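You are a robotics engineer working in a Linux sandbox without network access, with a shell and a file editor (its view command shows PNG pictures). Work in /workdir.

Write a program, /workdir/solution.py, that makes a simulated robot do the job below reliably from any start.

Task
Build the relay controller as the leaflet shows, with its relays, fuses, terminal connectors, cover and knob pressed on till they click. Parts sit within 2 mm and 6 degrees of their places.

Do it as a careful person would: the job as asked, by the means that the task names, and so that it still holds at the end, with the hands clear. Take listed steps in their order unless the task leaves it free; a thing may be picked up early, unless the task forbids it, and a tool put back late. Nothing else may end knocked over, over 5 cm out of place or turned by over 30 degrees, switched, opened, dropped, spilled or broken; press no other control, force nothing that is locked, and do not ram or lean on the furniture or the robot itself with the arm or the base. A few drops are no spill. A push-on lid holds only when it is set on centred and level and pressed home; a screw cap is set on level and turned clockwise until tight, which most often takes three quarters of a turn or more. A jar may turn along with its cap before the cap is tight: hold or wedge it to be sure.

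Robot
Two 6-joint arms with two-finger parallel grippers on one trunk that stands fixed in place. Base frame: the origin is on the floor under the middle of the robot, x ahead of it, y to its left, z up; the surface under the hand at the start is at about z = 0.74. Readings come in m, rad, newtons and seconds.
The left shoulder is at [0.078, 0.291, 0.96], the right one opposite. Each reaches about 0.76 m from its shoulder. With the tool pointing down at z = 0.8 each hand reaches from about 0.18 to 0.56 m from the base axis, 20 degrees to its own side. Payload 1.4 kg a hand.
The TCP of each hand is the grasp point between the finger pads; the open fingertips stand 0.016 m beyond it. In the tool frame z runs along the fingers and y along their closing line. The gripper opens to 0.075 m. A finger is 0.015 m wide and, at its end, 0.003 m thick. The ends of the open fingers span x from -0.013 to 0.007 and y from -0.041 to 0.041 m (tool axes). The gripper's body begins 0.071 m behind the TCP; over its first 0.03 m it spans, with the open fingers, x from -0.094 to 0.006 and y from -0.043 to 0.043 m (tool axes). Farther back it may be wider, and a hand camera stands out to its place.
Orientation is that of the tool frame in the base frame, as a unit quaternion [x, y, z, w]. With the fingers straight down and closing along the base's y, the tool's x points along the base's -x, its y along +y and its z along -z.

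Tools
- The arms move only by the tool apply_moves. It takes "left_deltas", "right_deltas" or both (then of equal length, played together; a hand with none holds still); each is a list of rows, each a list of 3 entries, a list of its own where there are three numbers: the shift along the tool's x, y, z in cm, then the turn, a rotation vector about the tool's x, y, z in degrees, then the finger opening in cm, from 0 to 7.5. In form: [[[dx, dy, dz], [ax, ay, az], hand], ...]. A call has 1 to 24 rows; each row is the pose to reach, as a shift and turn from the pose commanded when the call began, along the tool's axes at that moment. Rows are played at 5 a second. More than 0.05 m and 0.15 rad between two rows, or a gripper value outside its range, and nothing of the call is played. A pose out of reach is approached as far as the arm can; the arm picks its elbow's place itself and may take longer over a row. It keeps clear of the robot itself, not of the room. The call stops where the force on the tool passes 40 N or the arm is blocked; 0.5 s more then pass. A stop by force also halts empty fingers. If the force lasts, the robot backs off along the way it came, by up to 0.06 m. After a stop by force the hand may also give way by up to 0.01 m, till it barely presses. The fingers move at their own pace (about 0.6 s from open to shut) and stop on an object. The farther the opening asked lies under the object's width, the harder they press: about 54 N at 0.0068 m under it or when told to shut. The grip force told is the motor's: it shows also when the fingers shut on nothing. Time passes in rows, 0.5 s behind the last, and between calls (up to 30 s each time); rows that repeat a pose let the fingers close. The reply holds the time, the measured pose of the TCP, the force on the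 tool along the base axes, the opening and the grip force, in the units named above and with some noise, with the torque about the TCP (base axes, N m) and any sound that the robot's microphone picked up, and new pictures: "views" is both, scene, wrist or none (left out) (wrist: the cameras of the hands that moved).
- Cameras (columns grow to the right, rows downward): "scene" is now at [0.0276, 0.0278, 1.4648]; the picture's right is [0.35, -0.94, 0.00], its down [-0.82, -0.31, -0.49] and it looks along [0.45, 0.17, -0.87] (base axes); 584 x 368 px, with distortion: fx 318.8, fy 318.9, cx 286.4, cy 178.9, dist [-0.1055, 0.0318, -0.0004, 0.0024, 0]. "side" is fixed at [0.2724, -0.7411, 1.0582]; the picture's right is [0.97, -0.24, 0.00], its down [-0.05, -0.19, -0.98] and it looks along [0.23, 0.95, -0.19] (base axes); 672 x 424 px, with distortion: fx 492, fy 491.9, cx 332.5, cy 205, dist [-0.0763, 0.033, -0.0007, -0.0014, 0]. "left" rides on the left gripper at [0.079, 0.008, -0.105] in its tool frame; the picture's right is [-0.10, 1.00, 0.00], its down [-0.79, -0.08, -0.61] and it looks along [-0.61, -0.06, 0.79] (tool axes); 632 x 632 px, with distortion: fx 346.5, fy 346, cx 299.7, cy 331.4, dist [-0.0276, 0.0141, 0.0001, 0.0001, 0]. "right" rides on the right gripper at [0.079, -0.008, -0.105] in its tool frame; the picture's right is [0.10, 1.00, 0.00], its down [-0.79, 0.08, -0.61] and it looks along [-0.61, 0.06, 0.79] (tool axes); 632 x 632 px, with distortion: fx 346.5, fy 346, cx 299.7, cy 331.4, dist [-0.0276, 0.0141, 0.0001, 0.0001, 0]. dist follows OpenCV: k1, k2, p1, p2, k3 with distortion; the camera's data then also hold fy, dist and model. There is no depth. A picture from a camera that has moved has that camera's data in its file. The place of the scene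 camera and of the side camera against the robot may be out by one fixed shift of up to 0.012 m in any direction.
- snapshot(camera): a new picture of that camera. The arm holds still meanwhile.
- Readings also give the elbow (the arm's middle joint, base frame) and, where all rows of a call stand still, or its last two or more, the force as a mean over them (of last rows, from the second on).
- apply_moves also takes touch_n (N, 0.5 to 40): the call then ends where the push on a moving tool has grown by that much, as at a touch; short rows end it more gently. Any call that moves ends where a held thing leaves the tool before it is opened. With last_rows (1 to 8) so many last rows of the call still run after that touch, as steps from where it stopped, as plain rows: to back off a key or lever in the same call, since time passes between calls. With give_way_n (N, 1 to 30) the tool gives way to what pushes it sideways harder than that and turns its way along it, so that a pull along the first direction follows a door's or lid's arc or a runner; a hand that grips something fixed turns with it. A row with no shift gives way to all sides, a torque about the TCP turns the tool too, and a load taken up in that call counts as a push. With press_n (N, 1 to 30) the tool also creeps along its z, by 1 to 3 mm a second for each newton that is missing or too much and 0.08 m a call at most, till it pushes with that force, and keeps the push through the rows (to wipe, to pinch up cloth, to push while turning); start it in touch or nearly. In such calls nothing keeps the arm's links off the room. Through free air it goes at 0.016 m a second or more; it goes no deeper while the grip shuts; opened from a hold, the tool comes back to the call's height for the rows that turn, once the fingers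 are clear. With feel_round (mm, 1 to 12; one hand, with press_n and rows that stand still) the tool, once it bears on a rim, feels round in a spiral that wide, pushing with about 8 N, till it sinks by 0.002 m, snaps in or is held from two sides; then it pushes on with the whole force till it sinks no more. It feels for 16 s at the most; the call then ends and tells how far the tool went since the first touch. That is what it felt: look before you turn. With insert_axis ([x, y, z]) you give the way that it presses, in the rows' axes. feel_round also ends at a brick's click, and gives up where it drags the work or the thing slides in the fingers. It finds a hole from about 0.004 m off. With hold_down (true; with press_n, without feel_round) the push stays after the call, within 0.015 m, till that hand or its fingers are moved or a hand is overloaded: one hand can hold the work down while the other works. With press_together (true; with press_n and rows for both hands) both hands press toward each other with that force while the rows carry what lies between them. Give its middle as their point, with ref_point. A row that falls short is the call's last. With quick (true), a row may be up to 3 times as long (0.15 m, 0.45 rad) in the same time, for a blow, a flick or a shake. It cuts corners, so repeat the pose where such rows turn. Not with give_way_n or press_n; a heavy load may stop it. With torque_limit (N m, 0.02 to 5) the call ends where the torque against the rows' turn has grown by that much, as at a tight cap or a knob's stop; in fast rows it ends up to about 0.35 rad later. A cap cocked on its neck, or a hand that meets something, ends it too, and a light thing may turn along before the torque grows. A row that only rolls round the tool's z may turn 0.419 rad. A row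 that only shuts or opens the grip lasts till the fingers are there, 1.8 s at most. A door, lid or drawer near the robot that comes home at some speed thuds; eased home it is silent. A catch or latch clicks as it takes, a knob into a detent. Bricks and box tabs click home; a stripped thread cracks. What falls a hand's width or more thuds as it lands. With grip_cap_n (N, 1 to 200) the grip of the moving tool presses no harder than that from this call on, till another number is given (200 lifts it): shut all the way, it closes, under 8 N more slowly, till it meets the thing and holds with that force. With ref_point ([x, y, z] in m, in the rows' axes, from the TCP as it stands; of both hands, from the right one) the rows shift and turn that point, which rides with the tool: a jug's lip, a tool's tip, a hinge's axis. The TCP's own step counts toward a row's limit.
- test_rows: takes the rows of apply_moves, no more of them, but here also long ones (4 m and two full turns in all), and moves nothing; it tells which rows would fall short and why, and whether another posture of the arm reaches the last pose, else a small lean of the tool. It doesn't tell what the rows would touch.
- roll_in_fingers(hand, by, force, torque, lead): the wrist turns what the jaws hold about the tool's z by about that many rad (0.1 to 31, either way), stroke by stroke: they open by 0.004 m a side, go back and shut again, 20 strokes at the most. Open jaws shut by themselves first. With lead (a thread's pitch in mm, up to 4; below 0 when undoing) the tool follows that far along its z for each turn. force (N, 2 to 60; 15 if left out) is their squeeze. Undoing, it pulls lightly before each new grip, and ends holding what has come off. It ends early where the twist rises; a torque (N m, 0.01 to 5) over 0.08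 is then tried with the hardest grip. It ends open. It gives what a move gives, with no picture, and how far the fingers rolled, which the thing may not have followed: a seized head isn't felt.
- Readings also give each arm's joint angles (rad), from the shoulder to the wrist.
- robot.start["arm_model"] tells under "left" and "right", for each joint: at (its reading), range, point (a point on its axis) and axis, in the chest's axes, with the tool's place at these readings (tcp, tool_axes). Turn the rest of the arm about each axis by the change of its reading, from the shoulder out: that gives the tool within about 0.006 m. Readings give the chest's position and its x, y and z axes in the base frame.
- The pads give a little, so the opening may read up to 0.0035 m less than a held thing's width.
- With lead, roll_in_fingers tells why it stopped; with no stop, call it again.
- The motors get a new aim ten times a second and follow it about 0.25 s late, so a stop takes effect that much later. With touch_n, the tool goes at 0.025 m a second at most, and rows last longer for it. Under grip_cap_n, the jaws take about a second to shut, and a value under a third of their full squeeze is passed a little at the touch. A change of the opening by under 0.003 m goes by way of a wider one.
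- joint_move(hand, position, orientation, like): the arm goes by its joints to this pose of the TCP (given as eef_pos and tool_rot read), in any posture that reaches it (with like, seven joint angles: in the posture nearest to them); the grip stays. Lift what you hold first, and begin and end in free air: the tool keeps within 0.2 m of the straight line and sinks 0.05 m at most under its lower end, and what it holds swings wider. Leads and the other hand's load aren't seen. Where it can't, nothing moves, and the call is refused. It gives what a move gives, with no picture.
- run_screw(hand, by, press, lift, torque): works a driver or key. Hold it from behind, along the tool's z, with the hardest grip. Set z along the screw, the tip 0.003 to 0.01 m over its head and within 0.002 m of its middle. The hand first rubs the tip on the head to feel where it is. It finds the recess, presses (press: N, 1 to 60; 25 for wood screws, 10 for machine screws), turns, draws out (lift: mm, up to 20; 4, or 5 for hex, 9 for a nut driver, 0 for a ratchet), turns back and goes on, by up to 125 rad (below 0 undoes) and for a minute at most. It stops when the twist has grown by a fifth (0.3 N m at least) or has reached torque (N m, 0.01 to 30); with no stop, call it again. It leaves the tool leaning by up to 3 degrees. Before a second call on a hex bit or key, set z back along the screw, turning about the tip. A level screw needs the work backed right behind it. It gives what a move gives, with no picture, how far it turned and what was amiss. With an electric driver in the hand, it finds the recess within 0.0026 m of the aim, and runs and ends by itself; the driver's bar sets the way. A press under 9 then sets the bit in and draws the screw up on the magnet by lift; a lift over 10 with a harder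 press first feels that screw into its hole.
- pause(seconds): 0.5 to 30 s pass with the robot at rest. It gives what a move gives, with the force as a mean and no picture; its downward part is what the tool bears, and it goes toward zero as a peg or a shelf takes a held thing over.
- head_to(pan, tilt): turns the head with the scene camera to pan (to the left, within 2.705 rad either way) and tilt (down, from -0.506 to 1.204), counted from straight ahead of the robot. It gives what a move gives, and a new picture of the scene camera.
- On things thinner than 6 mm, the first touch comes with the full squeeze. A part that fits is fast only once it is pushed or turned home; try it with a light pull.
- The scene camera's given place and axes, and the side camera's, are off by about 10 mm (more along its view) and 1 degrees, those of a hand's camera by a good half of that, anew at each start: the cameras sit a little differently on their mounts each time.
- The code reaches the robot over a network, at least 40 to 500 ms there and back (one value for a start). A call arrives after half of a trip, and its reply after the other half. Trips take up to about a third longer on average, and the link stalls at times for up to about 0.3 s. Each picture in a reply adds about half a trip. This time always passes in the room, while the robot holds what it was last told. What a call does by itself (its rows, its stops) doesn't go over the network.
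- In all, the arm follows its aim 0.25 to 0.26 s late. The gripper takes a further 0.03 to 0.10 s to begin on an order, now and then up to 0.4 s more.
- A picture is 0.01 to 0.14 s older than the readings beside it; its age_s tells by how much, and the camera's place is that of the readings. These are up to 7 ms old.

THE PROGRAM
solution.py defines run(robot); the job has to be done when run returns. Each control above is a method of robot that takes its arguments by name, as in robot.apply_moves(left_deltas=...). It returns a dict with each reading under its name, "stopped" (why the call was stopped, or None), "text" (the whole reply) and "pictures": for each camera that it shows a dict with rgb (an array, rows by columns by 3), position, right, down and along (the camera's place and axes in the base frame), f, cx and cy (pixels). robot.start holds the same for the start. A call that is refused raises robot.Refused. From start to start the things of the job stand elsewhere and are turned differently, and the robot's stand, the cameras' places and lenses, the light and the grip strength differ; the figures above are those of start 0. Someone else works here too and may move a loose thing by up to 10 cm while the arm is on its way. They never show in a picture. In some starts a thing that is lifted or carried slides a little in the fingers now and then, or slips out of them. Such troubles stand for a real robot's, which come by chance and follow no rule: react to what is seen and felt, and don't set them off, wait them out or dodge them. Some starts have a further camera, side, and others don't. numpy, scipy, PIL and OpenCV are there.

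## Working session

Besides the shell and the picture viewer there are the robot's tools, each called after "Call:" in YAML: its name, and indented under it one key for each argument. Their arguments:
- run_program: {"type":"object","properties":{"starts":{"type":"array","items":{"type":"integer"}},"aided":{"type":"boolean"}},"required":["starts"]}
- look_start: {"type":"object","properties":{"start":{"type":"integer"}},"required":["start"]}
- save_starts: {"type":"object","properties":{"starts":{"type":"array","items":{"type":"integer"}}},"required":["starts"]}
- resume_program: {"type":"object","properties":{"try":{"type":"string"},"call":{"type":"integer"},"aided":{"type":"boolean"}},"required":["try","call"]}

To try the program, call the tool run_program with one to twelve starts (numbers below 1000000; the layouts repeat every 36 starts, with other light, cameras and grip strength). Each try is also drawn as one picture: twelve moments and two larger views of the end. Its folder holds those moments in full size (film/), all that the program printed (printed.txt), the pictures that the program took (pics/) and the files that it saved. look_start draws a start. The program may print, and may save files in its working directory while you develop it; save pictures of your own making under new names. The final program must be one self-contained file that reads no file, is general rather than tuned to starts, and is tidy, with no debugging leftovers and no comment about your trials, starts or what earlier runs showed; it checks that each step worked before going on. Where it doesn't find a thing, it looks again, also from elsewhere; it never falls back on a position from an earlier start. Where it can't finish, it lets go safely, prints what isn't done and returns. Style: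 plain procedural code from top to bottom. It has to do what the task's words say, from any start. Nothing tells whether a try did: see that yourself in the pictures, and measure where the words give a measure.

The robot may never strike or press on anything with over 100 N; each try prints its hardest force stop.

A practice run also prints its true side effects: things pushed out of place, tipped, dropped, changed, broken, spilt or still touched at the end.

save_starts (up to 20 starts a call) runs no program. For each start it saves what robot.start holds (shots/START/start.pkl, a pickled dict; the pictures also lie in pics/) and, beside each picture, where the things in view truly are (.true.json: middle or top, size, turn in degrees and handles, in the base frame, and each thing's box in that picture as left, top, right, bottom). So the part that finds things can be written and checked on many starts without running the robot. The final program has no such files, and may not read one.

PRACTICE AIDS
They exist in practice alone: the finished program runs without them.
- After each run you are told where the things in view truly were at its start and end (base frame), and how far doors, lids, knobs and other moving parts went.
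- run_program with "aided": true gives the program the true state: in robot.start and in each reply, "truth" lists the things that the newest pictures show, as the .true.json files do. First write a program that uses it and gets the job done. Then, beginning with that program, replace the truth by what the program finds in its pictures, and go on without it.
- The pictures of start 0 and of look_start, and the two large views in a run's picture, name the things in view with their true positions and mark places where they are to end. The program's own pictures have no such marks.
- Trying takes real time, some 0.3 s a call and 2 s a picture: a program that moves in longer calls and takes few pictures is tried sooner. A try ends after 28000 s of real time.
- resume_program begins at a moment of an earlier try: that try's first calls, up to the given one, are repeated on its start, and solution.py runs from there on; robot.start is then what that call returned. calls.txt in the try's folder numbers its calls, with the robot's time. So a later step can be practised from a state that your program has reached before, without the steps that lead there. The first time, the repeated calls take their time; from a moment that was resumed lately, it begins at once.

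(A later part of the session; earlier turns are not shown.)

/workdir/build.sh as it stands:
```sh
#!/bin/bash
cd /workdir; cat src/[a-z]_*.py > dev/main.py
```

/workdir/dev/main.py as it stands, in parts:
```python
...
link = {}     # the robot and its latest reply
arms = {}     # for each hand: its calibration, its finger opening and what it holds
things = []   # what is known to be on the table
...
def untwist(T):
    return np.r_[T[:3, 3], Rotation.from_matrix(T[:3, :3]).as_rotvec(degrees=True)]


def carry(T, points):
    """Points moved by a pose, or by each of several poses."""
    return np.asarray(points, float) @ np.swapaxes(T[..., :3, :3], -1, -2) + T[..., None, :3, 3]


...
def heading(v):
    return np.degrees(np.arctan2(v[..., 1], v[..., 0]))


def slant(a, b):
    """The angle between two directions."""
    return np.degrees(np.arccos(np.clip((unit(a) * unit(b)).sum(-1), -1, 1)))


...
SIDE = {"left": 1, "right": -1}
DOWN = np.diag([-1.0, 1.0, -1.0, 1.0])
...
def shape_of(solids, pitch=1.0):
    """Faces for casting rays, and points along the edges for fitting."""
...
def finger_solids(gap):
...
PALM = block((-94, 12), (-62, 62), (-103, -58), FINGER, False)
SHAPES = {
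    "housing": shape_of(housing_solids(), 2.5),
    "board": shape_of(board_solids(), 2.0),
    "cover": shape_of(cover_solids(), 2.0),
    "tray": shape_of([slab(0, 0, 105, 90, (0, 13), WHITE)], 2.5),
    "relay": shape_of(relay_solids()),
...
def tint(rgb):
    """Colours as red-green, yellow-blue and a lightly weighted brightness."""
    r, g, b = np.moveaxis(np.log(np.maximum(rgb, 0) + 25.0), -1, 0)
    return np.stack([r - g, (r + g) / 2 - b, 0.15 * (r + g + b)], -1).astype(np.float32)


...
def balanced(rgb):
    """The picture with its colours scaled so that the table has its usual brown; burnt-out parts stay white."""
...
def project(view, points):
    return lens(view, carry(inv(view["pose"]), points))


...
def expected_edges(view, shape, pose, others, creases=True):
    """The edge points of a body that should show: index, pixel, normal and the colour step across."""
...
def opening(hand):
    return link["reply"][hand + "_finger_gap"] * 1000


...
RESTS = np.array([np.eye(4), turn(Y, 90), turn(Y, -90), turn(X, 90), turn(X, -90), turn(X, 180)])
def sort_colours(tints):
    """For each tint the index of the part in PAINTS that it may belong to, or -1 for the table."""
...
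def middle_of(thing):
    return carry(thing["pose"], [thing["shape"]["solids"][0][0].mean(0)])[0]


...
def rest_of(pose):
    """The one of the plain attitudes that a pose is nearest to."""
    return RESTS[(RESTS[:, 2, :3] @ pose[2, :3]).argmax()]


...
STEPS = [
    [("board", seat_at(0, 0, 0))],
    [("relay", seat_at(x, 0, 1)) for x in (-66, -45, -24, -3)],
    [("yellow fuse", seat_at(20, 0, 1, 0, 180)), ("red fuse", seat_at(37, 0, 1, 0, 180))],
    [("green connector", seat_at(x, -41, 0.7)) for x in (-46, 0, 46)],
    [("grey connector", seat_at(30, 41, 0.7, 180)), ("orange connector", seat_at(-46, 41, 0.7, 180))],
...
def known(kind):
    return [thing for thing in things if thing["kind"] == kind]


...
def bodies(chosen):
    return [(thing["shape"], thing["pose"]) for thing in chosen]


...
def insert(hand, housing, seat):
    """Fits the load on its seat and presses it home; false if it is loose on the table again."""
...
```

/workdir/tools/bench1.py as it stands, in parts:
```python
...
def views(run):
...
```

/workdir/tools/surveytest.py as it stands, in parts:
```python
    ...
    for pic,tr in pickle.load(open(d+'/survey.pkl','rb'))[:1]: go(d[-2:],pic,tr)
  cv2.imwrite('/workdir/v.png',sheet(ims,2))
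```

```bash
cd /workdir; cat src/l_fit.py; cat dev/dbg.py; cat solution.py
```

```text
# ---------------------------------------------------------------- pressing parts home

# For each part: how far over its seat it may first touch, under what height it is surely in its guides, and the forces to press it home.
FITS = {"board": (7, 3.5, (14, 20)), "relay": (6, 3.8, (17, 23)), "fuse": (8, 5, (18,)), "connector": (7, 4, (15, 22)),
        "cover": (13, 4, (18, 26)), "knob": (10.5, 7, (15, 24))}


def find_housing(view, housing, others):
    """Fits the housing with all that is in it; true if it was made out."""
    firmness = slack(housing["pose"], UP, 4, 2, 2, 1)
    result = refit(view, housing["shape"], housing["pose"], firmness, view["screens"] + others, 2.5)
    if result["share"] > 0.45:
        housing["pose"] = result["pose"]
    return result["share"] > 0.45


def misfit(seat, pose, shape):
    """How a part lies against its seat, in the housing's axes: its shift, its turn about the vertical, and its highest lift."""
    error = inv(shift(*seat[:3, 3])) @ pose @ inv(seat) @ shift(*seat[:3, 3])
    lift = (carry(pose, shape["corners"]) - carry(seat, shape["corners"]))[shape["corners"][:, 2] < 8.5, 2].max()
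    return np.r_[error[:2, 3], 0], heading(error[:2, 0]), lift


def held_misfit(hand, housing, seat):
    """Looks how the load lies against its seat; None if the housing is not made out."""
    view, part = look(hand), arms[hand]["load"]
    if not find_housing(view, housing, [(part["shape"], view["tool"] @ inv(part["grip"]))]):
        return None
    pose = view["tool"] @ inv(part["grip"])
    result = fit(view, part["shape"], pose, slack(pose, view["tool"][:3, 1], 0.5, 1.5, 0.3, 0.5), view["screens"] + bodies([housing]), (3, 2))
    return misfit(seat, inv(housing["pose"]) @ result["pose"], part["shape"])


def relax(hand, force, point):
    """Takes the push off a hand that pressed with some force."""
    bear(hand, shift(0, 0, 0.1 * force) @ tool(hand), -UP, point)


def engage(hand, housing, seat):
    """Lands the load on its seat and slides it, lightly pressed, till it enters; gives the pose to press from, or None."""
    part, clicks = arms[hand]["load"], link["clicks"]
    touch, entered, _ = FITS[family(part["kind"])]
    point, over = inv(part["grip"])[:3, 3], touch + 1.5
    if not glide(hand, housing["pose"] @ shift(0, 0, over) @ seat @ part["grip"], (9, 3, 0)):
        return None
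    aim = forward(hand, arms[hand]["asked"])
    bear(hand, shift(0, 0, -6) @ aim, 0 * UP, point, 4)
    for number in range(9):
        seen = held_misfit(hand, housing, seat) if holds(hand) else None
        if seen is None:
            return None
        offset, yaw, lift = seen
        if lift < entered or link["clicks"] > clicks:
            return shift(0, 0, -over) @ aim
        if norm(offset) > 7:
            return None
        if number > 1 and norm(offset) < 0.9:
            offset = offset + 0.9 * turn(Z, 137 * number)[:3, 0]
        way, middle = -housing["pose"][:3, :3] @ offset, carry(aim, [point])[0]
        aim = shift(*(middle + way)) @ turn(Z, -yaw * (abs(yaw) > 0.4)) @ shift(*-middle) @ aim
        resting_aim = shift(0, 0, min(lift, touch) - over - 0.5) @ aim
        if number:
            bear(hand, resting_aim, -2.5 * UP, point, 2)
        bear(hand, resting_aim, 1.2 * way / max(norm(way), 0.6) - 2.5 * UP, point)
        bear(hand, shift(0, 0, -3) @ resting_aim, -8 * UP, point, 3)
    return None


def seated_lift(hand, housing, part, seat):
    """How far a part that was let go stands over its seat, or None if it is not seen there."""
    view, pose = look(hand), housing["pose"] @ seat
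    find_housing(view, housing, [(part["shape"], pose)])
    pose = housing["pose"] @ seat
    results = [fit(view, part["shape"], shift(0, 0, lift) @ pose, slack(pose, UP, 0.5, 1, 4, 1.5), view["screens"] + bodies([housing]), (4, 3, 2))
               for lift in (0, 3)]
    best = max(results, key=lambda result: result["share"])
    offset, _, lift = misfit(seat, inv(housing["pose"]) @ best["pose"], part["shape"])
    return lift if best["share"] > 0.35 and norm(offset) < 2 else None


def push_home(hand, housing, part, seat):
    """Presses on the top of a part with the shut fingertips till it clicks."""
    clicks, tip = link["clicks"], np.array([1.3, 0, 16])
    top = seat @ shift(0, 0, part["shape"]["solids"][0][0][:, 2].max() + 2)
    grips = top @ pointing(np.array([0, 180])) @ shift(*-tip)
    grip = grips[efforts(hand, relief(), housing["pose"][None], grips, np.zeros(2, int))[0].argmin()]
    if not (travel(hand, housing["pose"] @ grip, 0) and glide(hand, housing["pose"] @ grip, (22,))):
        return
    find_housing(look(hand), housing, [(part["shape"], housing["pose"] @ seat)])
    glide(hand, housing["pose"] @ grip, (9, 3))
    aim = shift(0, 0, -6) @ forward(hand, arms[hand]["asked"])
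    bear(hand, aim, 0 * UP, tip, 4)
    for force in (22, 27, 32):
        if not bear(hand, aim, -force * UP, tip, 7) or link["clicks"] > clicks:
            break
    relax(hand, force, tip)
    play(hand, straight(tool(hand), shift(0, 0, 28) @ tool(hand), 10), 30)


def insert(hand, housing, seat):
    """Fits the load on its seat and presses it home; false if it is loose on the table again."""
    part, clicks = arms[hand]["load"], link["clicks"]
    touch, _, forces = FITS[family(part["kind"])]
    for _ in range(4):
        if not carry_to(hand, housing["pose"] @ shift(0, 0, touch) @ seat):
            return False
        glide(hand, housing["pose"] @ shift(0, 0, touch) @ seat @ part["grip"], (22,))
        view = look(hand)
        check_grip(hand, view, bodies([housing]), 3)
        if not find_housing(view, housing, [(part["shape"], view["tool"] @ inv(part["grip"]))]):
            break
        aim, point = engage(hand, housing, seat), inv(part["grip"])[:3, 3]
        if aim is None:
            relax(hand, 8, point)
            continue
        for force in forces:
            if link["clicks"] > clicks or not bear(hand, aim, -force * UP, point, 6) or part["kind"] == "board":
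                break
        relax(hand, force, point)
        let_go(hand, 10)
        lift = seated_lift(hand, housing, part, seat)
        for _ in range(2):
            if link["clicks"] > clicks or lift is None or lift < 1.2:
                break
            push_home(hand, housing, part, seat)
            lift = seated_lift(hand, housing, part, seat)
        housing["pose"] = levelled("housing", housing["pose"])
        if link["clicks"] == clicks and (lift is None or lift > 1.5):
            raise RuntimeError(f"the {part['kind']} does not go home")
        housing["shape"] = joined(housing["shape"], part["shape"], seat)
        return True
    housing["pose"] = levelled("housing", housing["pose"])
    set_aside_load(hand)
    return False


# ---------------------------------------------------------------- the job

def set_aside_load(hand):
    """Sets what a hand holds down at a free place."""
    part, layers = arms[hand]["load"], relief()
    if not holds(hand):
        return lost(hand)
    places = free_places(part, layers, RESTS[:3] if family(part["kind"]) == "fuse" else RESTS[:1])
    cost = efforts(hand, layers, places, part["grip"][None], np.array([round(opening(hand))]))[0][:, 0]
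    put(hand, places[(cost + 99 * (family(part["kind"]) == "fuse") * places[:, 2, 2]).argmin()])


def clear_away(thing, site):
    """Moves a loose thing to a free place outside the work zone."""
    size = np.ptp(thing["shape"]["corners"], axis=0).max() / 2 + 20
    for _ in range(4):
        if not inspect(thing):
            return
        places = free_places(thing, relief(), [rest_of(thing["pose"])],
                             lambda spots: distance_to_zone(site, np.c_[spots, 0 * spots[:, 0]][:, None]) > size)
        move = plan(thing, places, norm(places[:, :2, 3] - (330, 250), axis=1) / 30, False) if len(places) else None
        if move is None or (take(thing, move) and put(move["hand"], move["target"]) and move["goal"] is not None):
            return


def in_the_way(site):
    return [thing for thing in things if thing["kind"] not in ("housing", "tray", "leaflet") and distance_to_zone(site, outskirts(thing)) == 0]


def place_housing():
    """Sets the housing where the building hand reaches all of it with ease."""
    for _ in range(8):
        housing = locate("housing")
        sites, costs = best_sites(housing)
        stays = site_costs(housing, housing["pose"][None])[0] < costs[0] + 20
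        blockers = in_the_way(housing["pose"] if stays else sites[0])
        if blockers:
            clear_away(blockers[0], housing["pose"] if stays else sites[0])
            continue
        free = [not in_the_way(site) for site in sites]
        move = None if stays else plan(housing, sites[free], costs[free], False)
        if move is None:
            return housing
        if take(housing, move):
            put(move["hand"], move["target"])
    return locate("housing")


def mount(kind, seats, housing):
    """Brings a part of some kind to the housing, gripping it anew as often as needed, and fits it."""
    for _ in range(12):
        part = locate(kind)
        move = plan(part, housing["pose"] @ seats, np.zeros(len(seats)), True)
        if move is None:
            near = [other for other in things if other is not part and other["kind"] in (*PAINTS, "cover", "board")
                    and norm((outskirts(other) - middle_of(part))[:, :2], axis=1).min() < 60]
            for blocker in (in_the_way(housing["pose"]) + near)[:1]:
                clear_away(blocker, housing["pose"])
        elif take(part, move):
            if move["goal"] is None:
                put(move["hand"], move["target"], move["margins"][1])
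            elif insert(move["hand"], housing, seats[move["goal"]]):
                return
            else:
                locate("housing")
    raise RuntimeError(f"the {kind} could not be fitted")


def withdraw():
    for hand in SIDE:
        if arms[hand]["load"]:
            set_aside_load(hand)
        park(hand)


def run(robot):
    begin(robot)
    to_do = [task for step in STEPS for task in step]
    try:
        get_ready()
        housing = place_housing()
        while to_do:
            mount(*to_do[0], housing)
            print("fitted:", to_do.pop(0)[0])
    except (RuntimeError, robot.Refused) as trouble:
        print(f"stopped because {trouble}; not fitted:", ", ".join(kind for kind, _ in to_do))
    withdraw()
import sys,pickle,time; sys.path[:0]=['/workdir/dev','/workdir/tools']
import main as M
from main import *
np.set_printoptions(precision=1,suppress=True,linewidth=200)
KIND={'grey controller housing':'housing','green controller board':'board','grey controller cover':'cover','white parts tray':'tray','blue plug-in relay':'relay','yellow blade fuse':'yellow fuse','red blade fuse':'red fuse','green terminal connector':'green connector','orange terminal connector':'orange connector','grey terminal connector':'grey connector','black knob':'knob'}
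def from_truth(tr):
    out=[]
    for t in [t for t in tr if t['name'] in KIND]:
        k=KIND[t['name']];c=np.array(t['centre'])*1000
        out.append(dict(kind=k,shape=SHAPES[k],pose=lying_flat(k,c[0],c[1],t['yaw']),tilt=t['tilt'],centre=c))
    return out
def first(kind): return [t for t in things if t['kind']==kind][0]
def brief(h='left'):
    r=link['reply'];skip=('pictures','text','truth','chest','head','joint','elbow','eef_pos','tool_rot','right' if h=='left' else 'left')
    return {k.replace(h+'_',''):v for k,v in r.items() if not any(s in k for s in skip) and v is not None}
def draw(view,bodies,s=2,box=None,pad=15,others=()):
    im=np.clip(view['image'],0,255).astype(np.uint8)[:,:,::-1]
    if box is None:
        uv=project(view,carry(bodies[0][1],bodies[0][0]['corners']));box=np.r_[np.clip(uv.min(0)-pad,0,view['size']-20),np.clip(uv.max(0)+pad,20,view['size'])].astype(int)
    lo=np.array(box[:2]);im=cv2.resize(im[box[1]:box[3],box[0]:box[2]],None,fx=s,fy=s,interpolation=cv2.INTER_CUBIC)
    for i,(sh,T) in enumerate(bodies):
        for p in expected_edges(view,sh,T,list(bodies[:i])+list(bodies[i+1:])+list(others))[1]:
            cv2.circle(im,tuple((((p-lo+.5)*s-.5)*8).astype(int)),6,[(0,255,255),(255,0,255),(255,255,0)][i%3],-1,cv2.LINE_AA,3)
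    return im
def sheet(ims,n,size=None):
    if size: 
        o=[]
        for im in ims:
            k=min(size[0]/im.shape[1],size[1]/im.shape[0]);a=cv2.resize(im,None,fx=k,fy=k,interpolation=cv2.INTER_AREA)[:size[1],:size[0]]
            b=np.zeros((size[1],size[0],3),np.uint8);b[:a.shape[0],:a.shape[1]]=a;o.append(b)
        ims=o
    while len(ims)%n: ims=ims+[np.zeros_like(ims[0])]
    return np.vstack([np.hstack(ims[i:i+n]) for i in range(0,len(ims),n)])
def hop(h,T,z=860):
    A=tool(h)
    if A[2,3]<z-5: move(h,shift(0,0,z-A[2,3])@A)
    B=shift(0,0,max(0,z-T[2,3]))@T
    assert leeway(h,B)>0 and leeway(h,T)>0 and T[2,2]<-.5,(leeway(h,B),leeway(h,T),T)
    ok=play(h,sweep(h,tool(h),B)+[B])
    if not ok: print('hop short',brief(h))
    settle(h,B,3)
def quick_calib(h,kinds):
    S=[]
    for i,(roll,pitch,lean) in enumerate([(0,0,0),(-90,0,0),(-90,-25,0),(90,0,0),(90,25,0),(0,25,0),(45,0,15),(-45,10,-15)]):
        t=first(kinds[i%len(kinds)]);c=t['pose'][:3,3]
        T=viewpoint(h,c,pointing(heading(c-shoulder(h))+roll,pitch,lean),270)
        if leeway(h,T)<4: continue
        hop(h,T,800);v=look(h);r=sight(v,t,40 if len(S)<3 else 15,True)
        print(t['kind'],round(r['share'],2),untwist(inv(t['pose'])@r['pose']))
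        if r['share']>0.55:
            S.append(dict(hand=h,joints=v['joints'],seen=inv(v['pose'])@r['pose'],weight=r['weight'],thing=t));e=solve_calibration(S)
    print(e,arms[h]['offset'],untwist(inv(arms[h]['stated eye'])@arms[h]['eye']))
def save_state(name): pickle.dump((arms,things),open(f'/workdir/state_{name}.pkl','wb'))
def load_state(robot,name):
    a,t=pickle.load(open(f'/workdir/state_{name}.pkl','rb'));link.update(robot=robot,reply=robot.pause(seconds=0.5));arms.update(a);things[:]=t
import json,glob
def load_pic(path):
    p=json.load(open(path[:-4]+'.json'));p['rgb']=cv2.imread(path)[:,:,::-1].copy();return p
def load_view(path,gap=75):
    p=load_pic(path);h=path[:-4].split('_')[-1]
    class R:
        def snapshot(camera): return dict(pictures={camera:p})
    link.update(robot=R,reply={h+'_finger_gap':gap/1000});return look(h)
def offline_state(name):
    a,t=pickle.load(open(f'/workdir/state_{name}.pkl','rb'));arms.update(a);things[:]=t
def refine_model(make,p,data,free,pitch=2.0,rounds=4,sig=1.0):
    """data: list of [view,pose,others,firmness]"""
    p=dict(p);p0=dict(p)
    for it in range(rounds):
        B=shape_of(make(p),pitch);dP=[]
        for k in free:
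            for e in(1e-4,-1e-4):
                q=shape_of(make({**p,k:p[k]+e}),pitch)['points']
                if q.shape==B['points'].shape and abs(q-B['points']).max()<1e-2: dP.append((q-B['points'])/e);break
            else: dP.append(B['points']*0)
        H=np.eye(len(free))/sig**2;g=np.array([p0[k]-p[k] for k in free])/sig**2;st=[]
        for d in data:
            r=fit(d[0],B,d[1],d[3],d[2],(3,2));d[1]=r['pose'];st.append(r['share'])
            i,px,n,steps=expected_edges(d[0],B,d[1],d[2]);f,tr=find_edges(d[0],px,n,steps,2.5);res=((f-px)*n).sum(1);w=4*tr/(1+(res/.9)**2)**2
            J=image_slopes(d[0],inv(d[0]['pose'])@d[1],B['points'][i],n);K=np.stack([(J[:,:3]*x[i]).sum(1) for x in dP],1)
            Hi=inv((J.T*w)@J+d[3]);JK=(J.T*w)@K
            H+=(K.T*w)@K-JK.T@Hi@JK;g+=(K.T*w)@res-JK.T@Hi@((J.T*w)@res)
        for k,x in zip(free,np.linalg.solve(H,g)): p[k]+=x
    print((np.sort(st)*100).astype(int));print(', '.join(f'{k}={p[k]:.2f}±{s:.2f}' for k,s in zip(free,np.sqrt(np.diag(inv(H))))))
    return p
def refind(h,t,reach=15,roll=0,d=260):
    c=t['pose'][:3,3];hop(h,next(T for T in[viewpoint(h,c,pointing(heading(c-shoulder(h))+roll,p),d) for p in(0,10,20,30,40)] if leeway(h,T)>3),820)
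    v=look(h);r=sight(v,t,reach);print('  refind',t['kind'],round(r['share'],2),untwist(inv(t['pose'])@r['pose']));t['pose']=r['pose'];return v
def level(t,z=None):
    P=t['pose'];t['pose']=shift(P[0,3],P[1,3],P[2,3] if z is None else z)@turn(Z,heading(P[:2,0]))
_ls=load_state
def load_state(robot,name):
    _ls(robot,name)
    for t in things: t['shape']=SHAPES[t['kind']]
def blob_near(v,k,c,minarea=150):
    lab=v['labels'];i=list(PAINTS).index(k);m=(lab==i) if i<5 else (lab>=5)
    m&=outline(v,v['fingers'][0]['solids'],v['tool'],np.zeros(2),v['size'])==0
    n,l,st,cs=cv2.connectedComponentsWithStats(cv2.morphologyEx(m.astype(np.uint8),cv2.MORPH_OPEN,np.ones((3,3))))
    u=project(v,[c])[0];j=min([j for j in range(1,n) if st[j,4]>minarea],key=lambda j:norm(cs[j]-u));return m,cs[j]
def find_part(h,k,xy,d=190,roll=0):
    c=np.array([*xy,750.]);hop(h,next(T for T in[viewpoint(h,c,pointing(heading(c-shoulder(h))+roll,p),d) for p in(0,10,20,30,40)] if leeway(h,T)>3),800)
    v=look(h);m,px=blob_near(v,k,c);r=identify(v,k,px,740,[v['fingers']])[0]
    print('found',k,round(r['share'],2),untwist(r['pose']));return dict(kind=k,shape=SHAPES[k],pose=r['pose'])
def pick(h,t,G,gap):
    T=t['pose']@G;hop(h,T,810);set_fingers(h,gap);settle(h,shift(0,0,15)@T,1.5)
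    v=look(h);r=fit(v,t['shape'],t['pose'],slack(t['pose'],UP,4,4,2,1),[v['fingers']],(8,5,3,2));print(' pre',round(r['share'],2),untwist(inv(t['pose'])@r['pose']));t['pose']=r['pose']
    T=t['pose']@G;settle(h,T,1);set_fingers(h,0);print(' grip',brief());assert opening(h)>4;move(h,shift(0,0,50)@T)
def in_hand(v,t,G,others=()):
    P=v['tool']@inv(G);r=fit(v,t['shape'],P,slack(P,v['tool'][:3,1],3,5,1,1.5),[v['fingers']]+list(others),(8,5,3,2))
    print(' in hand',round(r['share'],2),untwist(inv(P)@r['pose']));t['pose']=r['pose'];return inv(r['pose'])@v['tool']
def board_fit(v,others=()):
    B=first('board');r=fit(v,B['shape'],B['pose'],slack(B['pose'],UP,4,2,2,1),[v['fingers']]+list(others),(8,5,3,2))
    print(' board',round(r['share'],2),untwist(inv(B['pose'])@r['pose']));B['pose']=r['pose']
def bodies(ts): return [(t['shape'],t['pose']) for t in ts]
_ls2=load_state
def load_state(robot,name):
    _ls2(robot,name)
    for h in SIDE: arms[h]['gap']=0. if link['reply'][h+'_grasp_force']>10 else min(75.,opening(h))
def hover(h,t,G,seat,seated,top):
    B=first('board');goal=lambda:B['pose']@shift(0,0,top)@seat@G
    glide(h,goal(),(32,18));v=look(h);G=in_hand(v,t,G,bodies(seated+[B]));board_fit(v,bodies(seated+[t]))
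    glide(h,goal(),(9,4,0));return G
def rel(h,G,seat): return untwist(inv(first('board')['pose']@seat)@tool(h)@inv(G))
def probe(h,t,G,seat,seated,top,off,forces=(3,6)):
    B=first('board');G=hover(h,t,G,shift(*off,0)@seat,seated,top);a=rel(h,G,seat);q0=arms[h]['asked'];P=forward(h,q0);up=B['pose'][:3,2];out=[]
    for F in forces:
        bear(h,shift(*(-4*up))@P,-F*up,inv(G)[:3,3]);out.append(rel(h,G,seat)[:3])
        if heard('snap'): out.append(f'SNAP at {F}');break
    print(off,'hover',a,'->',*out,brief()['mean force'])
    sn=heard('snap');bear(h,shift(*(-5*up))@P,0*up,inv(G)[:3,3])
    if not sn: bear(h,shift(*(10*up))@P,0*up,inv(G)[:3,3]);print('      lifted',rel(h,G,seat)[:3],brief()['mean force'])
    return G,sn
def release(h,t,seat,seated,gap):
    B=first('board');set_fingers(h,gap);move(h,shift(0,0,25)@tool(h));v=look(h);t['pose']=B['pose']@seat;board_fit(v,bodies(seated+[t]))
    P=B['pose']@seat;r=fit(v,t['shape'],P,slack(P,UP,2,3,4,3),[v['fingers']]+bodies(seated+[B]),(8,5,3,2));print('seated',round(r['share'],2),untwist(inv(P)@r['pose']),link['reply']['clock'])
def see(h,t,G,seat,seated=()):
    B=first('board');v=look(h);Q=v['tool']@inv(G);o=[v['fingers']]+bodies(seated)
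    r=fit(v,t['shape'],Q,slack(Q,v['tool'][:3,1],3,5,1,1.5),o+[(B['shape'],B['pose'])],(8,5,3,2))
    b=fit(v,B['shape'],B['pose'],slack(B['pose'],UP,4,2,2,1),o+[(t['shape'],r['pose'])],(8,5,3,2));return untwist(inv(b['pose']@seat)@r['pose'])
def insert(h,t,G,seat,top,seated,forces=(10,16,22,28),off=(0,0)):
    B=first('board');hop(h,B['pose']@seat@G,B['pose'][2,3]+(seat@G)[2,3]+top+(60 if t['kind']=='cover' else 45))
    goal=lambda:B['pose']@shift(*off,top+1.5)@seat@G
    glide(h,goal(),(22,));v=look(h);G=in_hand(v,t,G,bodies(seated+[B]));board_fit(v,bodies(seated+[t]))
    cv2.imwrite(f"hover_{t['kind'][:5].strip()}.png",draw(v,bodies([t,B]),2,box=(130,60,480,460),others=[v['fingers']]+bodies(seated)))
    glide(h,goal(),(9,3,0));pt=inv(G)[:3,3];R=B['pose'][:3,:3];P=shift(0,0,-3.5)@forward(h,arms[h]['asked']);S=shift(*seat[:3,3]);turned=inv(S)@seat
    def show(tag):
        e=see(h,t,G,seat,seated);e[:3]=turned[:3,:3]@e[:3];print(' ',tag,e,rel(h,G,seat)[:3],brief()['mean force'],brief()['torque'],link['reply'].get('heard'),link['reply']['stopped']);return e
    bear(h,P,R@[0,0,-3],pt,3);e=show('land')
    for k in range(3):
        d=-np.r_[e[:2],0]
        if norm(d)<.7: break
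        P=shift(*(R@d))@P;bear(h,P,R@(unit(d)*1.2+[0,0,-3]),pt,5);e=show('slide')
    for F in forces:
        P=shift(0,0,-1)@P;ok=bear(h,P,R@[0,0,-F],pt,4);sn=heard('snap') or heard('click');show(F)
        if sn or not ok: break
    bear(h,tool(h),R@[0,0,-1.],pt,5);print('  unloaded',rel(h,G,seat),brief()['mean force'])
    set_fingers(h,opening(h)+11);move(h,shift(0,0,30)@tool(h));v=look(h);t['pose']=B['pose']@seat;board_fit(v,bodies(seated+[t]))
    P=B['pose']@seat;r=fit(v,t['shape'],P,slack(P,UP,2,3,4,3),[v['fingers']]+bodies(seated+[B]),(8,5,3,2));print('seated',round(r['share'],2),untwist(inv(P)@r['pose']),link['reply']['clock'])
    t['pose']=P;seated.append(t);things.append(t)
def put(h,t,G,P):
    hop(h,P@G,830);glide(h,P@G,(20,6,1));print(' put',brief()['force']);set_fingers(h,opening(h)+12);move(h,shift(0,0,40)@tool(h));t['pose']=P
import sys; sys.path.insert(0,'/workdir/dev')
from dbg import *
def run(robot):
    t0=time.time();begin(robot)
    for h in SIDE:
        s=SIDE[h];T=shift(170,s*520,1000)@pointing(s*63)
        print(leeway(h,T),play(h,sweep(h,tool(h),T)+[T]))
    out=[]
    for pan,tilt in ((0.15,0.9),(0.6,0.9),(-0.4,0.9)):
        r=robot.head_to(pan=pan,tilt=tilt);out.append((r['pictures']['scene'],r.get('truth')))
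    pickle.dump(out,open('survey.pkl','wb'))
    h='left';link['reply']=r;A=reading(h);res=[]
    if abs(robot.start['left_eef_pos'][0]*1e4)%2<2:
        rng=np.random.default_rng(int(abs(robot.start['left_eef_pos'][0]*1e4)))
        while len(res)<60:
            p=np.array([rng.uniform(150,330),rng.uniform(-120,420),rng.uniform(760,860)])
            T=shift(*p)@pointing(rng.uniform(-180,180),rng.choice([0,0,20,47,-43]))
            if leeway(h,T)<2: continue
            B=shift(330,330,950)@pointing(0);C=shift(0,0,100)@T
            rows=[[(d[:3]/10).tolist(),d[3:].tolist(),7.5] for d in (untwist(inv(A)@B),untwist(inv(A)@T))]
            try: x=robot.test_rows(left_deltas=rows)['text']
            except robot.Refused as e: x='REF'+str(e)
            res.append((T,x))
        pickle.dump(res,open('reach.pkl','wb'))
    print(time.time()-t0,time.strftime('%X'))
```

```bash
cd /workdir; ls runs | tail -20; head -8 runs/027_start24/calls.txt | cut -c1-200; cat tools/lay.py | head -40; cat tools/mont.py; nproc; free -g
```

```text
013_start24
014_start24
015_start24
016_start24
017_start24
018_start24
019_start24
020_start24
021_start24
022_start24
023_start24
024_start24
025_start24
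026_start24
027_start24
028_start24
029_start43
029_start46
029_start65
029_start91
1 0.1 s snapshot
2 0.7 s snapshot
3 3.8 s apply_moves
4 5.9 s apply_moves
5 6.1 s snapshot
6 11.9 s apply_moves
7 13.0 s apply_moves
8 13.2 s snapshot
import json,glob,pickle,numpy as np,cv2
def things(s):
    T={}
    for f in glob.glob(f'/workdir/shots/{s}/pics/*.true.json'):
        for t in json.load(open(f))['things']:
            T[(t['name'],tuple(t['centre']))]=t
    return sorted(T.values(),key=lambda t:t['name'])
if __name__=='__main__':
  ims=[]
  for s in range(36):
    T=things(s)
    st=pickle.load(open(f'shots/{s}/start.pkl','rb'))
    print(s,len(T),list(st['pictures']),[ (t['name'].split()[-1][:4],t['centre'],t['yaw'],t['tilt']) for t in T if 'controller' in t['name'] or 'tray' in t['name']], [(t['name'],t['tilt']) for t in T if t['tilt'] and 'fuse' not in t['name']],[t['tilt'] for t in T if 'fuse' in t['name']])
    im=np.full((270,400,3),255,np.uint8)
    def P(x,y): return (int(200-y*330),int(270-x*300))
    for t in T:
        a=np.radians(t['yaw']);c=np.array(t['centre'][:2]);sx,sy=t['size'][:2]
        if t['tilt']: sx=sy
        R=np.array([[np.cos(a),-np.sin(a)],[np.sin(a),np.cos(a)]])
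        pts=[P(*(c+R@np.array([i*sx/2,j*sy/2]))) for i,j in((1,1),(1,-1),(-1,-1),(-1,1))]
        col={'blue':(255,0,0),'green':(0,160,0),'grey':(120,120,120),'red':(0,0,255),'yellow':(0,200,220),'orange':(0,120,255),'black':(0,0,0),'white':(220,220,220)}[t['name'].split()[0]]
        cv2.fillPoly(im,[np.array(pts)],col)
        if 'controller' in t['name']: cv2.line(im,P(*c),P(*(c+R@np.array([sx/2,0]))),(0,0,255),1)
    for y in(.3,-.3): cv2.circle(im,P(.06,y),4,(0,0,0),-1); cv2.circle(im,P(.06,y),int(.55*315),(200,200,200),1)
    cv2.putText(im,str(s),(5,20),0,.6,(0,0,0));cv2.rectangle(im,(0,0),(399,269),(0,0,0))
    ims.append(im)
  cv2.imwrite('lay_a.png',np.vstack([np.hstack(ims[i:i+4]) for i in range(0,20,4)]))
  cv2.imwrite('lay_b.png',np.vstack([np.hstack(ims[i:i+4]) for i in range(20,36,4)]))
import sys,pickle,cv2,numpy as np
sys.path.insert(0,'/workdir/dev')
from kin import *
def proj(p,X,C=None):
    C=campose(p) if C is None else C
    Y=(np.atleast_2d(X)-C[:3,3])@C[:3,:3]
    K=np.array([[p['f'],0,p['cx']],[0,p['fy'],p['cy']],[0,0,1]])
    return cv2.projectPoints(Y,np.zeros(3),np.zeros(3),K,np.array(p['dist'],float))[0][:,0]
def sheet(ims,n):
    while len(ims)%n: ims=ims+[np.zeros_like(ims[0])]
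    return np.vstack([np.hstack(ims[i:i+n]) for i in range(0,len(ims),n)])
def crop(rgb,u,v,w,h,s,flip=True):
    im=cv2.getRectSubPix(rgb[:,:,::-1].copy(),(w,h),(float(round(u))+.5,float(round(v))+.5))
    im=cv2.resize(im,None,fx=s,fy=s,interpolation=cv2.INTER_CUBIC)
    return im[::-1,::-1].copy() if flip else im
2
               total        used        free      shared  buff/cache   available
Mem:               3           0           3           0           0           3
Swap:              0           0           0
```

```bash
cd /workdir; ls runs/027_start24/pics | head -8; ls runs/027_start24; cat > dev/wrap.py <<'EOF'
"""Development wrapper: logs what dev/main.py does, keeps fits for overlays and states for resuming."""
import os
os.environ['OMP_NUM_THREADS']=os.environ['OPENBLAS_NUM_THREADS']='1'
import sys,pickle,time,traceback,copy
sys.path[:0]=['/workdir/dev','/workdir/tools']
import numpy as np,cv2
cv2.setNumThreads(1)
import main as M
from main import *
np.set_printoptions(precision=1,suppress=True,linewidth=200)
S=dict(n=0,depth=0,log=None,fits=None,shapes={},truth=None,views=0)
def log(*a):
    S['log'].write(f"{S['n']:4d} {link['reply']['clock'] if 'reply' in link else 0:6.1f} "+'  '*S['depth']+' '.join(map(str,a))+'\n');S['log'].flush()
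def P(T):
    T=np.asarray(T);r=rest_of(T);k=[i for i in range(6) if np.allclose(RESTS[i],r)][0]
    return f"({T[0,3]:.1f},{T[1,3]:.1f},{T[2,3]:.1f} y{heading((T@inv(r))[:2,0]):.1f}"+(f" rest{k}" if k else '')+(f" t{slant(T[2,:3],r[2,:3]):.1f}" if slant(T[2,:3],r[2,:3])>.05 else '')+")"
def name(shape):
    for k,s in SHAPES.items():
        if s is shape: return k
    return 'unit' if len(shape['solids'])>20 else f"shape{len(shape['solids'])}"
def short(v):
    if isinstance(v,dict):
        if 'kind' in v and 'pose' in v: return f"<{v['kind']} {P(v['pose'])}>"
        if 'image' in v: return f"view{v.get('n')}"
        if 'solids' in v: return name(v)
        if 'share' in v: return f"share {v['share']:.2f} "+(P(v['pose']) if 'pose' in v else '')
        if 'grip' in v and 'target' in v: return f"[{v['hand']} w{v['width']} grip{untwist(inv(DOWN)@v['grip'])[3:]}@{v['grip'][:3,3]} ->{P(v['target'])} cost {v['cost']:.0f} goal {v['goal']} margins {v['margins']}]"
        return 'dict'
    if isinstance(v,np.ndarray):
        return P(v) if v.shape==(4,4) else str(v) if v.size<=12 else f'array{v.shape}'
    if isinstance(v,(list,tuple)): return '['+' '.join(short(x) for x in v)+']' if len(v)<7 else f'list{len(v)}'
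    if isinstance(v,float): return f'{v:.2f}'
    return str(v)
class Proxy:
    def __init__(s,r): s._r=r;s.start=r.start;s.Refused=r.Refused
    def __getattr__(s,k):
        f=getattr(s._r,k)
        def call(**kw):
            S['n']+=1
            try: r=f(**kw)
            except s.Refused as e: log('REFUSED',k,e);raise
            h=[x[:-7] for x in kw if x.endswith('_deltas')]
            odd={a:b for a,b in r.items() if b and (a in('stopped','heard') or 'reach' in a)}
            if h:
                F=np.array(r[h[0]+'_force'])
                S['calls'].write(f"{S['n']} {r['clock']:.1f} {h[0]} rows {len(kw[h[0]+'_deltas'])} F{F} gap {r[h[0]+'_finger_gap']*1000:.1f} pos {np.array(r[h[0]+'_eef_pos'])*1000} {odd or ''}\n");S['calls'].flush()
            if odd: log('!!',odd,np.array(r[h[0]+'_force']) if h else '')
            if r.get('truth') and r.get('pictures'): S['truth']=r['truth']
            return r
        return call
def traced(n,enter=False,args=True,extra=None):
    f=getattr(M,n)
    def g(*a,**k):
        t=time.process_time();txt=' '.join(short(x) for x in a) if args is True else ' '.join(short(a[i]) for i in args if i<len(a))
        if enter: log(n,txt);S['depth']+=1
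        try: r=f(*a,**k)
        finally: S['depth']-=enter
        dt=time.process_time()-t
        log(('=' if enter else n+' '+txt+' ->'),short(r),extra(r,*a) if extra else '',f'[{dt:.1f}s]' if dt>1.5 and not enter else '')
        return r
    setattr(M,n,g)
def keep(tag,view,shape,pose,share):
    if id(shape) not in S['shapes']: S['shapes'][id(shape)]=shape;pickle.dump(('shape',id(shape),shape),S['fits'])
    pickle.dump(('fit',view['n'],tag,id(shape),pose,share),S['fits']);S['fits'].flush()
def numbered(n):
    f=getattr(M,n)
    def g(*a):
        v=f(*a);v['n']=S['n']
        pickle.dump(('view',S['n'],{k:x for k,x in v.items() if k not in('image','tint','labels','screens')},opening(v['hand']) if v['hand'] else 0,S['truth']),S['fits']);S['fits'].flush();S['truth']=None
        return v
    setattr(M,n,g)
def kept(n,shape_at=1):
    f=getattr(M,n)
    def g(*a,**k):
        S['inside']=S.get('inside',0)+1
        try: r=f(*a,**k)
        finally: S['inside']-=1
        b=r[0] if isinstance(r,list) else r;sh=a[shape_at];sh=SHAPES[sh] if isinstance(sh,str) else sh
        if not S['inside']:
            keep(n,a[0],sh,b['pose'],b['share'])
            log(' ',n,f"view{a[0]['n']}",name(sh),short(b),untwist(inv(a[2])@b['pose']) if n in('fit','refit') else [f"{x['merit']:.2f}" for x in r[:3]] if isinstance(r,list) else '')
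        return r
    setattr(M,n,g)
def checkpoint(n):
    f=getattr(M,n)
    def g(*a):
        pickle.dump((arms,things,{k:v for k,v in link.items() if k not in('robot','reply')},S['done'],{id(s):k for k,s in SHAPES.items()},[id(t['shape']) for t in things]),open(f"state{S['n']}.pkl",'wb'))
        log('CHECKPOINT',S['n']);r=f(*a);S['done']+=n=='mount'
        return r
    setattr(M,n,g)
def setup():
    S.update(log=open('log.txt','w'),calls=open('moves.txt','w'),fits=open('fits.pkl','wb'),done=0)
    numbered('look');numbered('overview')
    for n in('fit','refit','best_fit','identify'): kept(n)
    for n,a in TRACE_ENTER.items():
        if hasattr(M,n): traced(n,True,a)
    for n,a in TRACE.items():
        if hasattr(M,n): traced(n,False,a)
    traced('solve_calibration',False,(),lambda r,*a:f"{np.sort(r)[-3:]} "+' '.join(f"{h} {arms[h]['offset']} {untwist(inv(arms[h]['stated eye'])@arms[h]['eye'])}" for h in SIDE)+f" head {untwist(link['head'])}")
    traced('notice',False,(0,),lambda r,*a:'| '+', '.join(f"{t['kind'][:8]}{'' if t.get('sure',1) else '?'}({middle_of(t)[0]:.0f},{middle_of(t)[1]:.0f})" for t in things) if not a[0]['hand'] else '')
    checkpoint('mount');checkpoint('place_housing')
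TRACE_ENTER=dict(get_ready=(),place_housing=(),mount=(0,),locate=True,inspect=True,take=(0,),put=True,insert=(0,),engage=(0,),push_home=(0,),clear_away=(0,),set_aside_load=True,withdraw=())
TRACE=dict(plan=(0,),held_misfit=(),seated_lift=(),lost=True,let_go=(),find_fingers=True,yellow_end=(),best_sites=())
def run(robot,resume=None,then=None):
    setup();robot=Proxy(robot)
    if resume:
        folder,n=resume;S['n']=n;a,t,l,done,names,ids=pickle.load(open(f'/workdir/runs/{folder}/state{n}.pkl','rb'))
        for x,i in zip(t,ids):
            if i in names: x['shape']=SHAPES[names[i]]
        def begin(robot):
            arms.update(a);things[:]=t;link.update(l,robot=robot,reply=robot.pause(seconds=0.5))
        M.begin=begin;M.get_ready=lambda:None;S['done']=done
        if done or resume_placed(folder,n):
            M.place_housing=lambda:known('housing')[0];M.STEPS[:]=[[x for s in M.STEPS for x in s][done:]]
    try:
        if then: M.begin(robot);then(robot)
        else: M.run(robot)
    except Exception: log(traceback.format_exc());print(traceback.format_exc()[-700:])
    log('END cpu',round(time.process_time()));print('calls',S['n'],'clock',link['reply']['clock'],'cpu',round(time.process_time()))
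def resume_placed(folder,n):
    L=open(f'/workdir/runs/{folder}/log.txt').read().split('\n');i=max(k for k,l in enumerate(L) if l.endswith(f'CHECKPOINT {n}'));return 'mount' in L[i+1]
EOF
cat > solution.py <<'EOF'
import sys; sys.path.insert(0,'/workdir/dev')
import wrap
def run(robot): wrap.run(robot)
EOF
cat > tools/ov.py <<'EOF'
"""ov.py RUN view[:full] ... : overlays of the fits made in those views -> v.png"""
import sys,glob,pickle,json; sys.path[:0]=['/workdir/dev','/workdir/tools']
from main import *
import main as M
def folder(r): return sorted(glob.glob(f'/workdir/runs/{r}*'))[0]
def load(r):
    f=open(folder(r)+'/fits.pkl','rb');views={};shapes={};fits={}
    while True:
        try: x=pickle.load(f)
        except Exception: break
        if x[0]=='shape': shapes[x[1]]=x[2]
        elif x[0]=='view': views[x[1]]=x[2:]
        else: fits.setdefault(x[1],[]).append((x[2],shapes[x[3]],x[4],x[5]))
    return views,fits
def picture(r,views,n):
    v=dict(views[n][0]);cam=v['hand'] or 'scene'
    fs=[f for f in sorted(glob.glob(folder(r)+f'/pics/*_{cam}.png'))]
    ns=[k for k in views if (views[k][0]['hand'] or 'scene')==cam]
    off=OFF.setdefault((r,cam),1 if fs[0].split('/')[-1].startswith('000') else 0)
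    path=fs[ns.index(n)+off];rgb=cv2.imread(path)[:,:,::-1].copy()
    v['image']=balanced(rgb);v['tint']=tint(v['image']);v['labels']=sort_colours(v['tint']);v['rgb']=rgb
    v['screens']=[(shape_of(finger_solids(views[n][1])+[PALM]),v['tool'])] if v['hand'] else []
    return v
OFF={}
def draw(view,bodies,s=2,box=None,pad=25,others=()):
    im=np.clip(view['image'],0,255).astype(np.uint8)[:,:,::-1]
    if box is None:
        uv=project(view,carry(bodies[0][1],bodies[0][0]['corners']));box=np.r_[np.clip(uv.min(0)-pad,0,view['size']-20),np.clip(uv.max(0)+pad,20,view['size'])].astype(int)
    s=s or 560/max(box[2]-box[0],box[3]-box[1])
    lo=np.array(box[:2]);im=cv2.resize(im[box[1]:box[3],box[0]:box[2]],None,fx=s,fy=s,interpolation=cv2.INTER_CUBIC)
    for i,(sh,T) in enumerate(bodies):
        for p in expected_edges(view,sh,T,[b for b in bodies if b[0] is not sh]+list(others))[1]:
            cv2.circle(im,tuple((((p-lo+.5)*s-.5)*8).astype(int)),6,[(0,255,255),(255,0,255),(255,255,0)][i%3],-1,cv2.LINE_AA,3)
    return im
def sheet(ims,n,size):
    o=[]
    for im in ims:
        k=min(size[0]/im.shape[1],size[1]/im.shape[0]);a=cv2.resize(im,None,fx=k,fy=k,interpolation=cv2.INTER_AREA)[:size[1],:size[0]]
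        b=np.zeros((size[1],size[0],3),np.uint8);b[:a.shape[0],:a.shape[1]]=a;o.append(b)
    while len(o)%n: o=o+[np.zeros_like(o[0])]
    return np.vstack([np.hstack(o[i:i+n]) for i in range(0,len(o),n)])
if __name__=='__main__':
    ims=[];cache={}
    for a in sys.argv[1:]:
        if '_' in a or a[0]=='r': r=a.lstrip('r');views,fits=cache.setdefault(r,load(r));continue
        n=int(a.split(':')[0]);opt=a.split(':')[1] if ':' in a else '';v=picture(r,views,n);F=fits.get(n,[])
        B=[] if 'n' in opt else [(f[1],f[2]) for f in F]
        small=sorted(F,key=lambda f:np.ptp(f[1]['corners']))
        if 'f' in opt or not F: box=np.r_[0,0,v['size']]
        else:
            f=small[-1] if 'b' in opt else small[0];uv=project(v,carry(f[2],f[1]['corners']));pad=20 if 'b' in opt else 45
            box=np.r_[np.clip(uv.min(0)-pad,0,v['size']-20),np.clip(uv.max(0)+pad,20,v['size'])].astype(int)
        im=draw(v,B,0,box,others=v['screens'])
        if v['hand']: im=im[::-1,::-1].copy()
        cv2.putText(im,f"{n} "+' '.join(f'{f[3]:.2f}' for f in F),(4,16),0,.55,(255,255,255),1,cv2.LINE_AA);ims.append(im)
    n=min(len(ims),3 if len(ims)!=4 else 2);cv2.imwrite('/workdir/v.png',sheet(ims,n,(560,560) if len(ims)<5 else (460,460)))
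EOF
./build.sh; cd /tmp && python -c "
import sys; sys.path.insert(0,'/workdir/dev')
import wrap; wrap.setup(); print('ok')"
```

```text
318_left.json
318_left.png
339_left.json
339_left.png
calls.txt
film
film.png
pics
printed.txt
solution.py
ok
```

Call:
run_program:
  starts: [24]
  aided: true

```text
start 24: the program ran to its end; ended at 1742 s after 857 calls; force stops 0; side effects: none; picture: runs/030_start24/film.png
truly, at the start (base frame, m): grey controller housing middle [0.318, 0.168, 0.751], turned 3.0 degrees; green controller board middle [0.322, 0.513, 0.768], turned -93.0 degrees; blue plug-in relay middle [0.36, 0.064, 0.756], turned -28.0 degrees; blue plug-in relay middle [0.418, 0.075, 0.756], turned -72.0 degrees; blue plug-in relay middle [0.251, -0.013, 0.756], turned 126.0 degrees; blue plug-in relay middle [0.609, -0.032, 0.756], turned 130.0 degrees; yellow blade fuse middle [0.541, -0.26, 0.744], turned 22.0 degrees; red blade fuse middle [0.48, 0.041, 0.744], turned -96.0 degrees; green terminal connector middle [0.5, 0.103, 0.752], turned -106.0 degrees; green terminal connector middle [0.22, -0.269, 0.752], turned -159.0 degrees; green terminal connector middle [0.409, -0.294, 0.752], turned 49.0 degrees; orange terminal connector middle [0.532, -0.098, 0.752], turned 151.0 degrees; grey terminal connector middle [0.335, -0.323, 0.752], turned -79.0 degrees; grey controller cover middle [0.546, 0.308, 0.758], turned 99.0 degrees; black knob middle [0.371, 0.004, 0.748], turned -88.0 degrees; white parts tray middle [0.38, -0.15, 0.746], turned -90.0 degrees
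truly, at the end (base frame, m): grey controller housing middle [0.413, 0.315, 0.751], turned -90.0 degrees; green controller board middle [0.413, 0.315, 0.777], turned -90.0 degrees; blue plug-in relay middle [0.412, 0.36, 0.768], turned -90.0 degrees; blue plug-in relay middle [0.413, 0.339, 0.768], turned -90.0 degrees; blue plug-in relay middle [0.412, 0.381, 0.768], turned -90.0 degrees; blue plug-in relay middle [0.413, 0.319, 0.768], turned -90.0 degrees; yellow blade fuse middle [0.413, 0.295, 0.766], turned 90.0 degrees; red blade fuse middle [0.413, 0.278, 0.767], turned 90.0 degrees; green terminal connector middle [0.371, 0.361, 0.764], turned -90.0 degrees; green terminal connector middle [0.372, 0.315, 0.764], turned -90.0 degrees; green terminal connector middle [0.372, 0.269, 0.764], turned -89.0 degrees; orange terminal connector middle [0.453, 0.362, 0.764], turned -90.0 degrees; grey terminal connector middle [0.454, 0.286, 0.764], turned -90.0 degrees; grey controller cover middle [0.413, 0.315, 0.775], turned -90.0 degrees; black knob middle [0.413, 0.252, 0.802], turned 166.0 degrees
fitted: board
fitted: relay
fitted: relay
fitted: relay
fitted: relay
fitted: yellow fuse
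fitted: red fuse
fitted: green connector
fitted: green connector
fitted: green connector
fitted: grey connector
fitted: orange connector
fitted: cover
fitted: knob
calls 857 clock 1742.2 cpu 98
```

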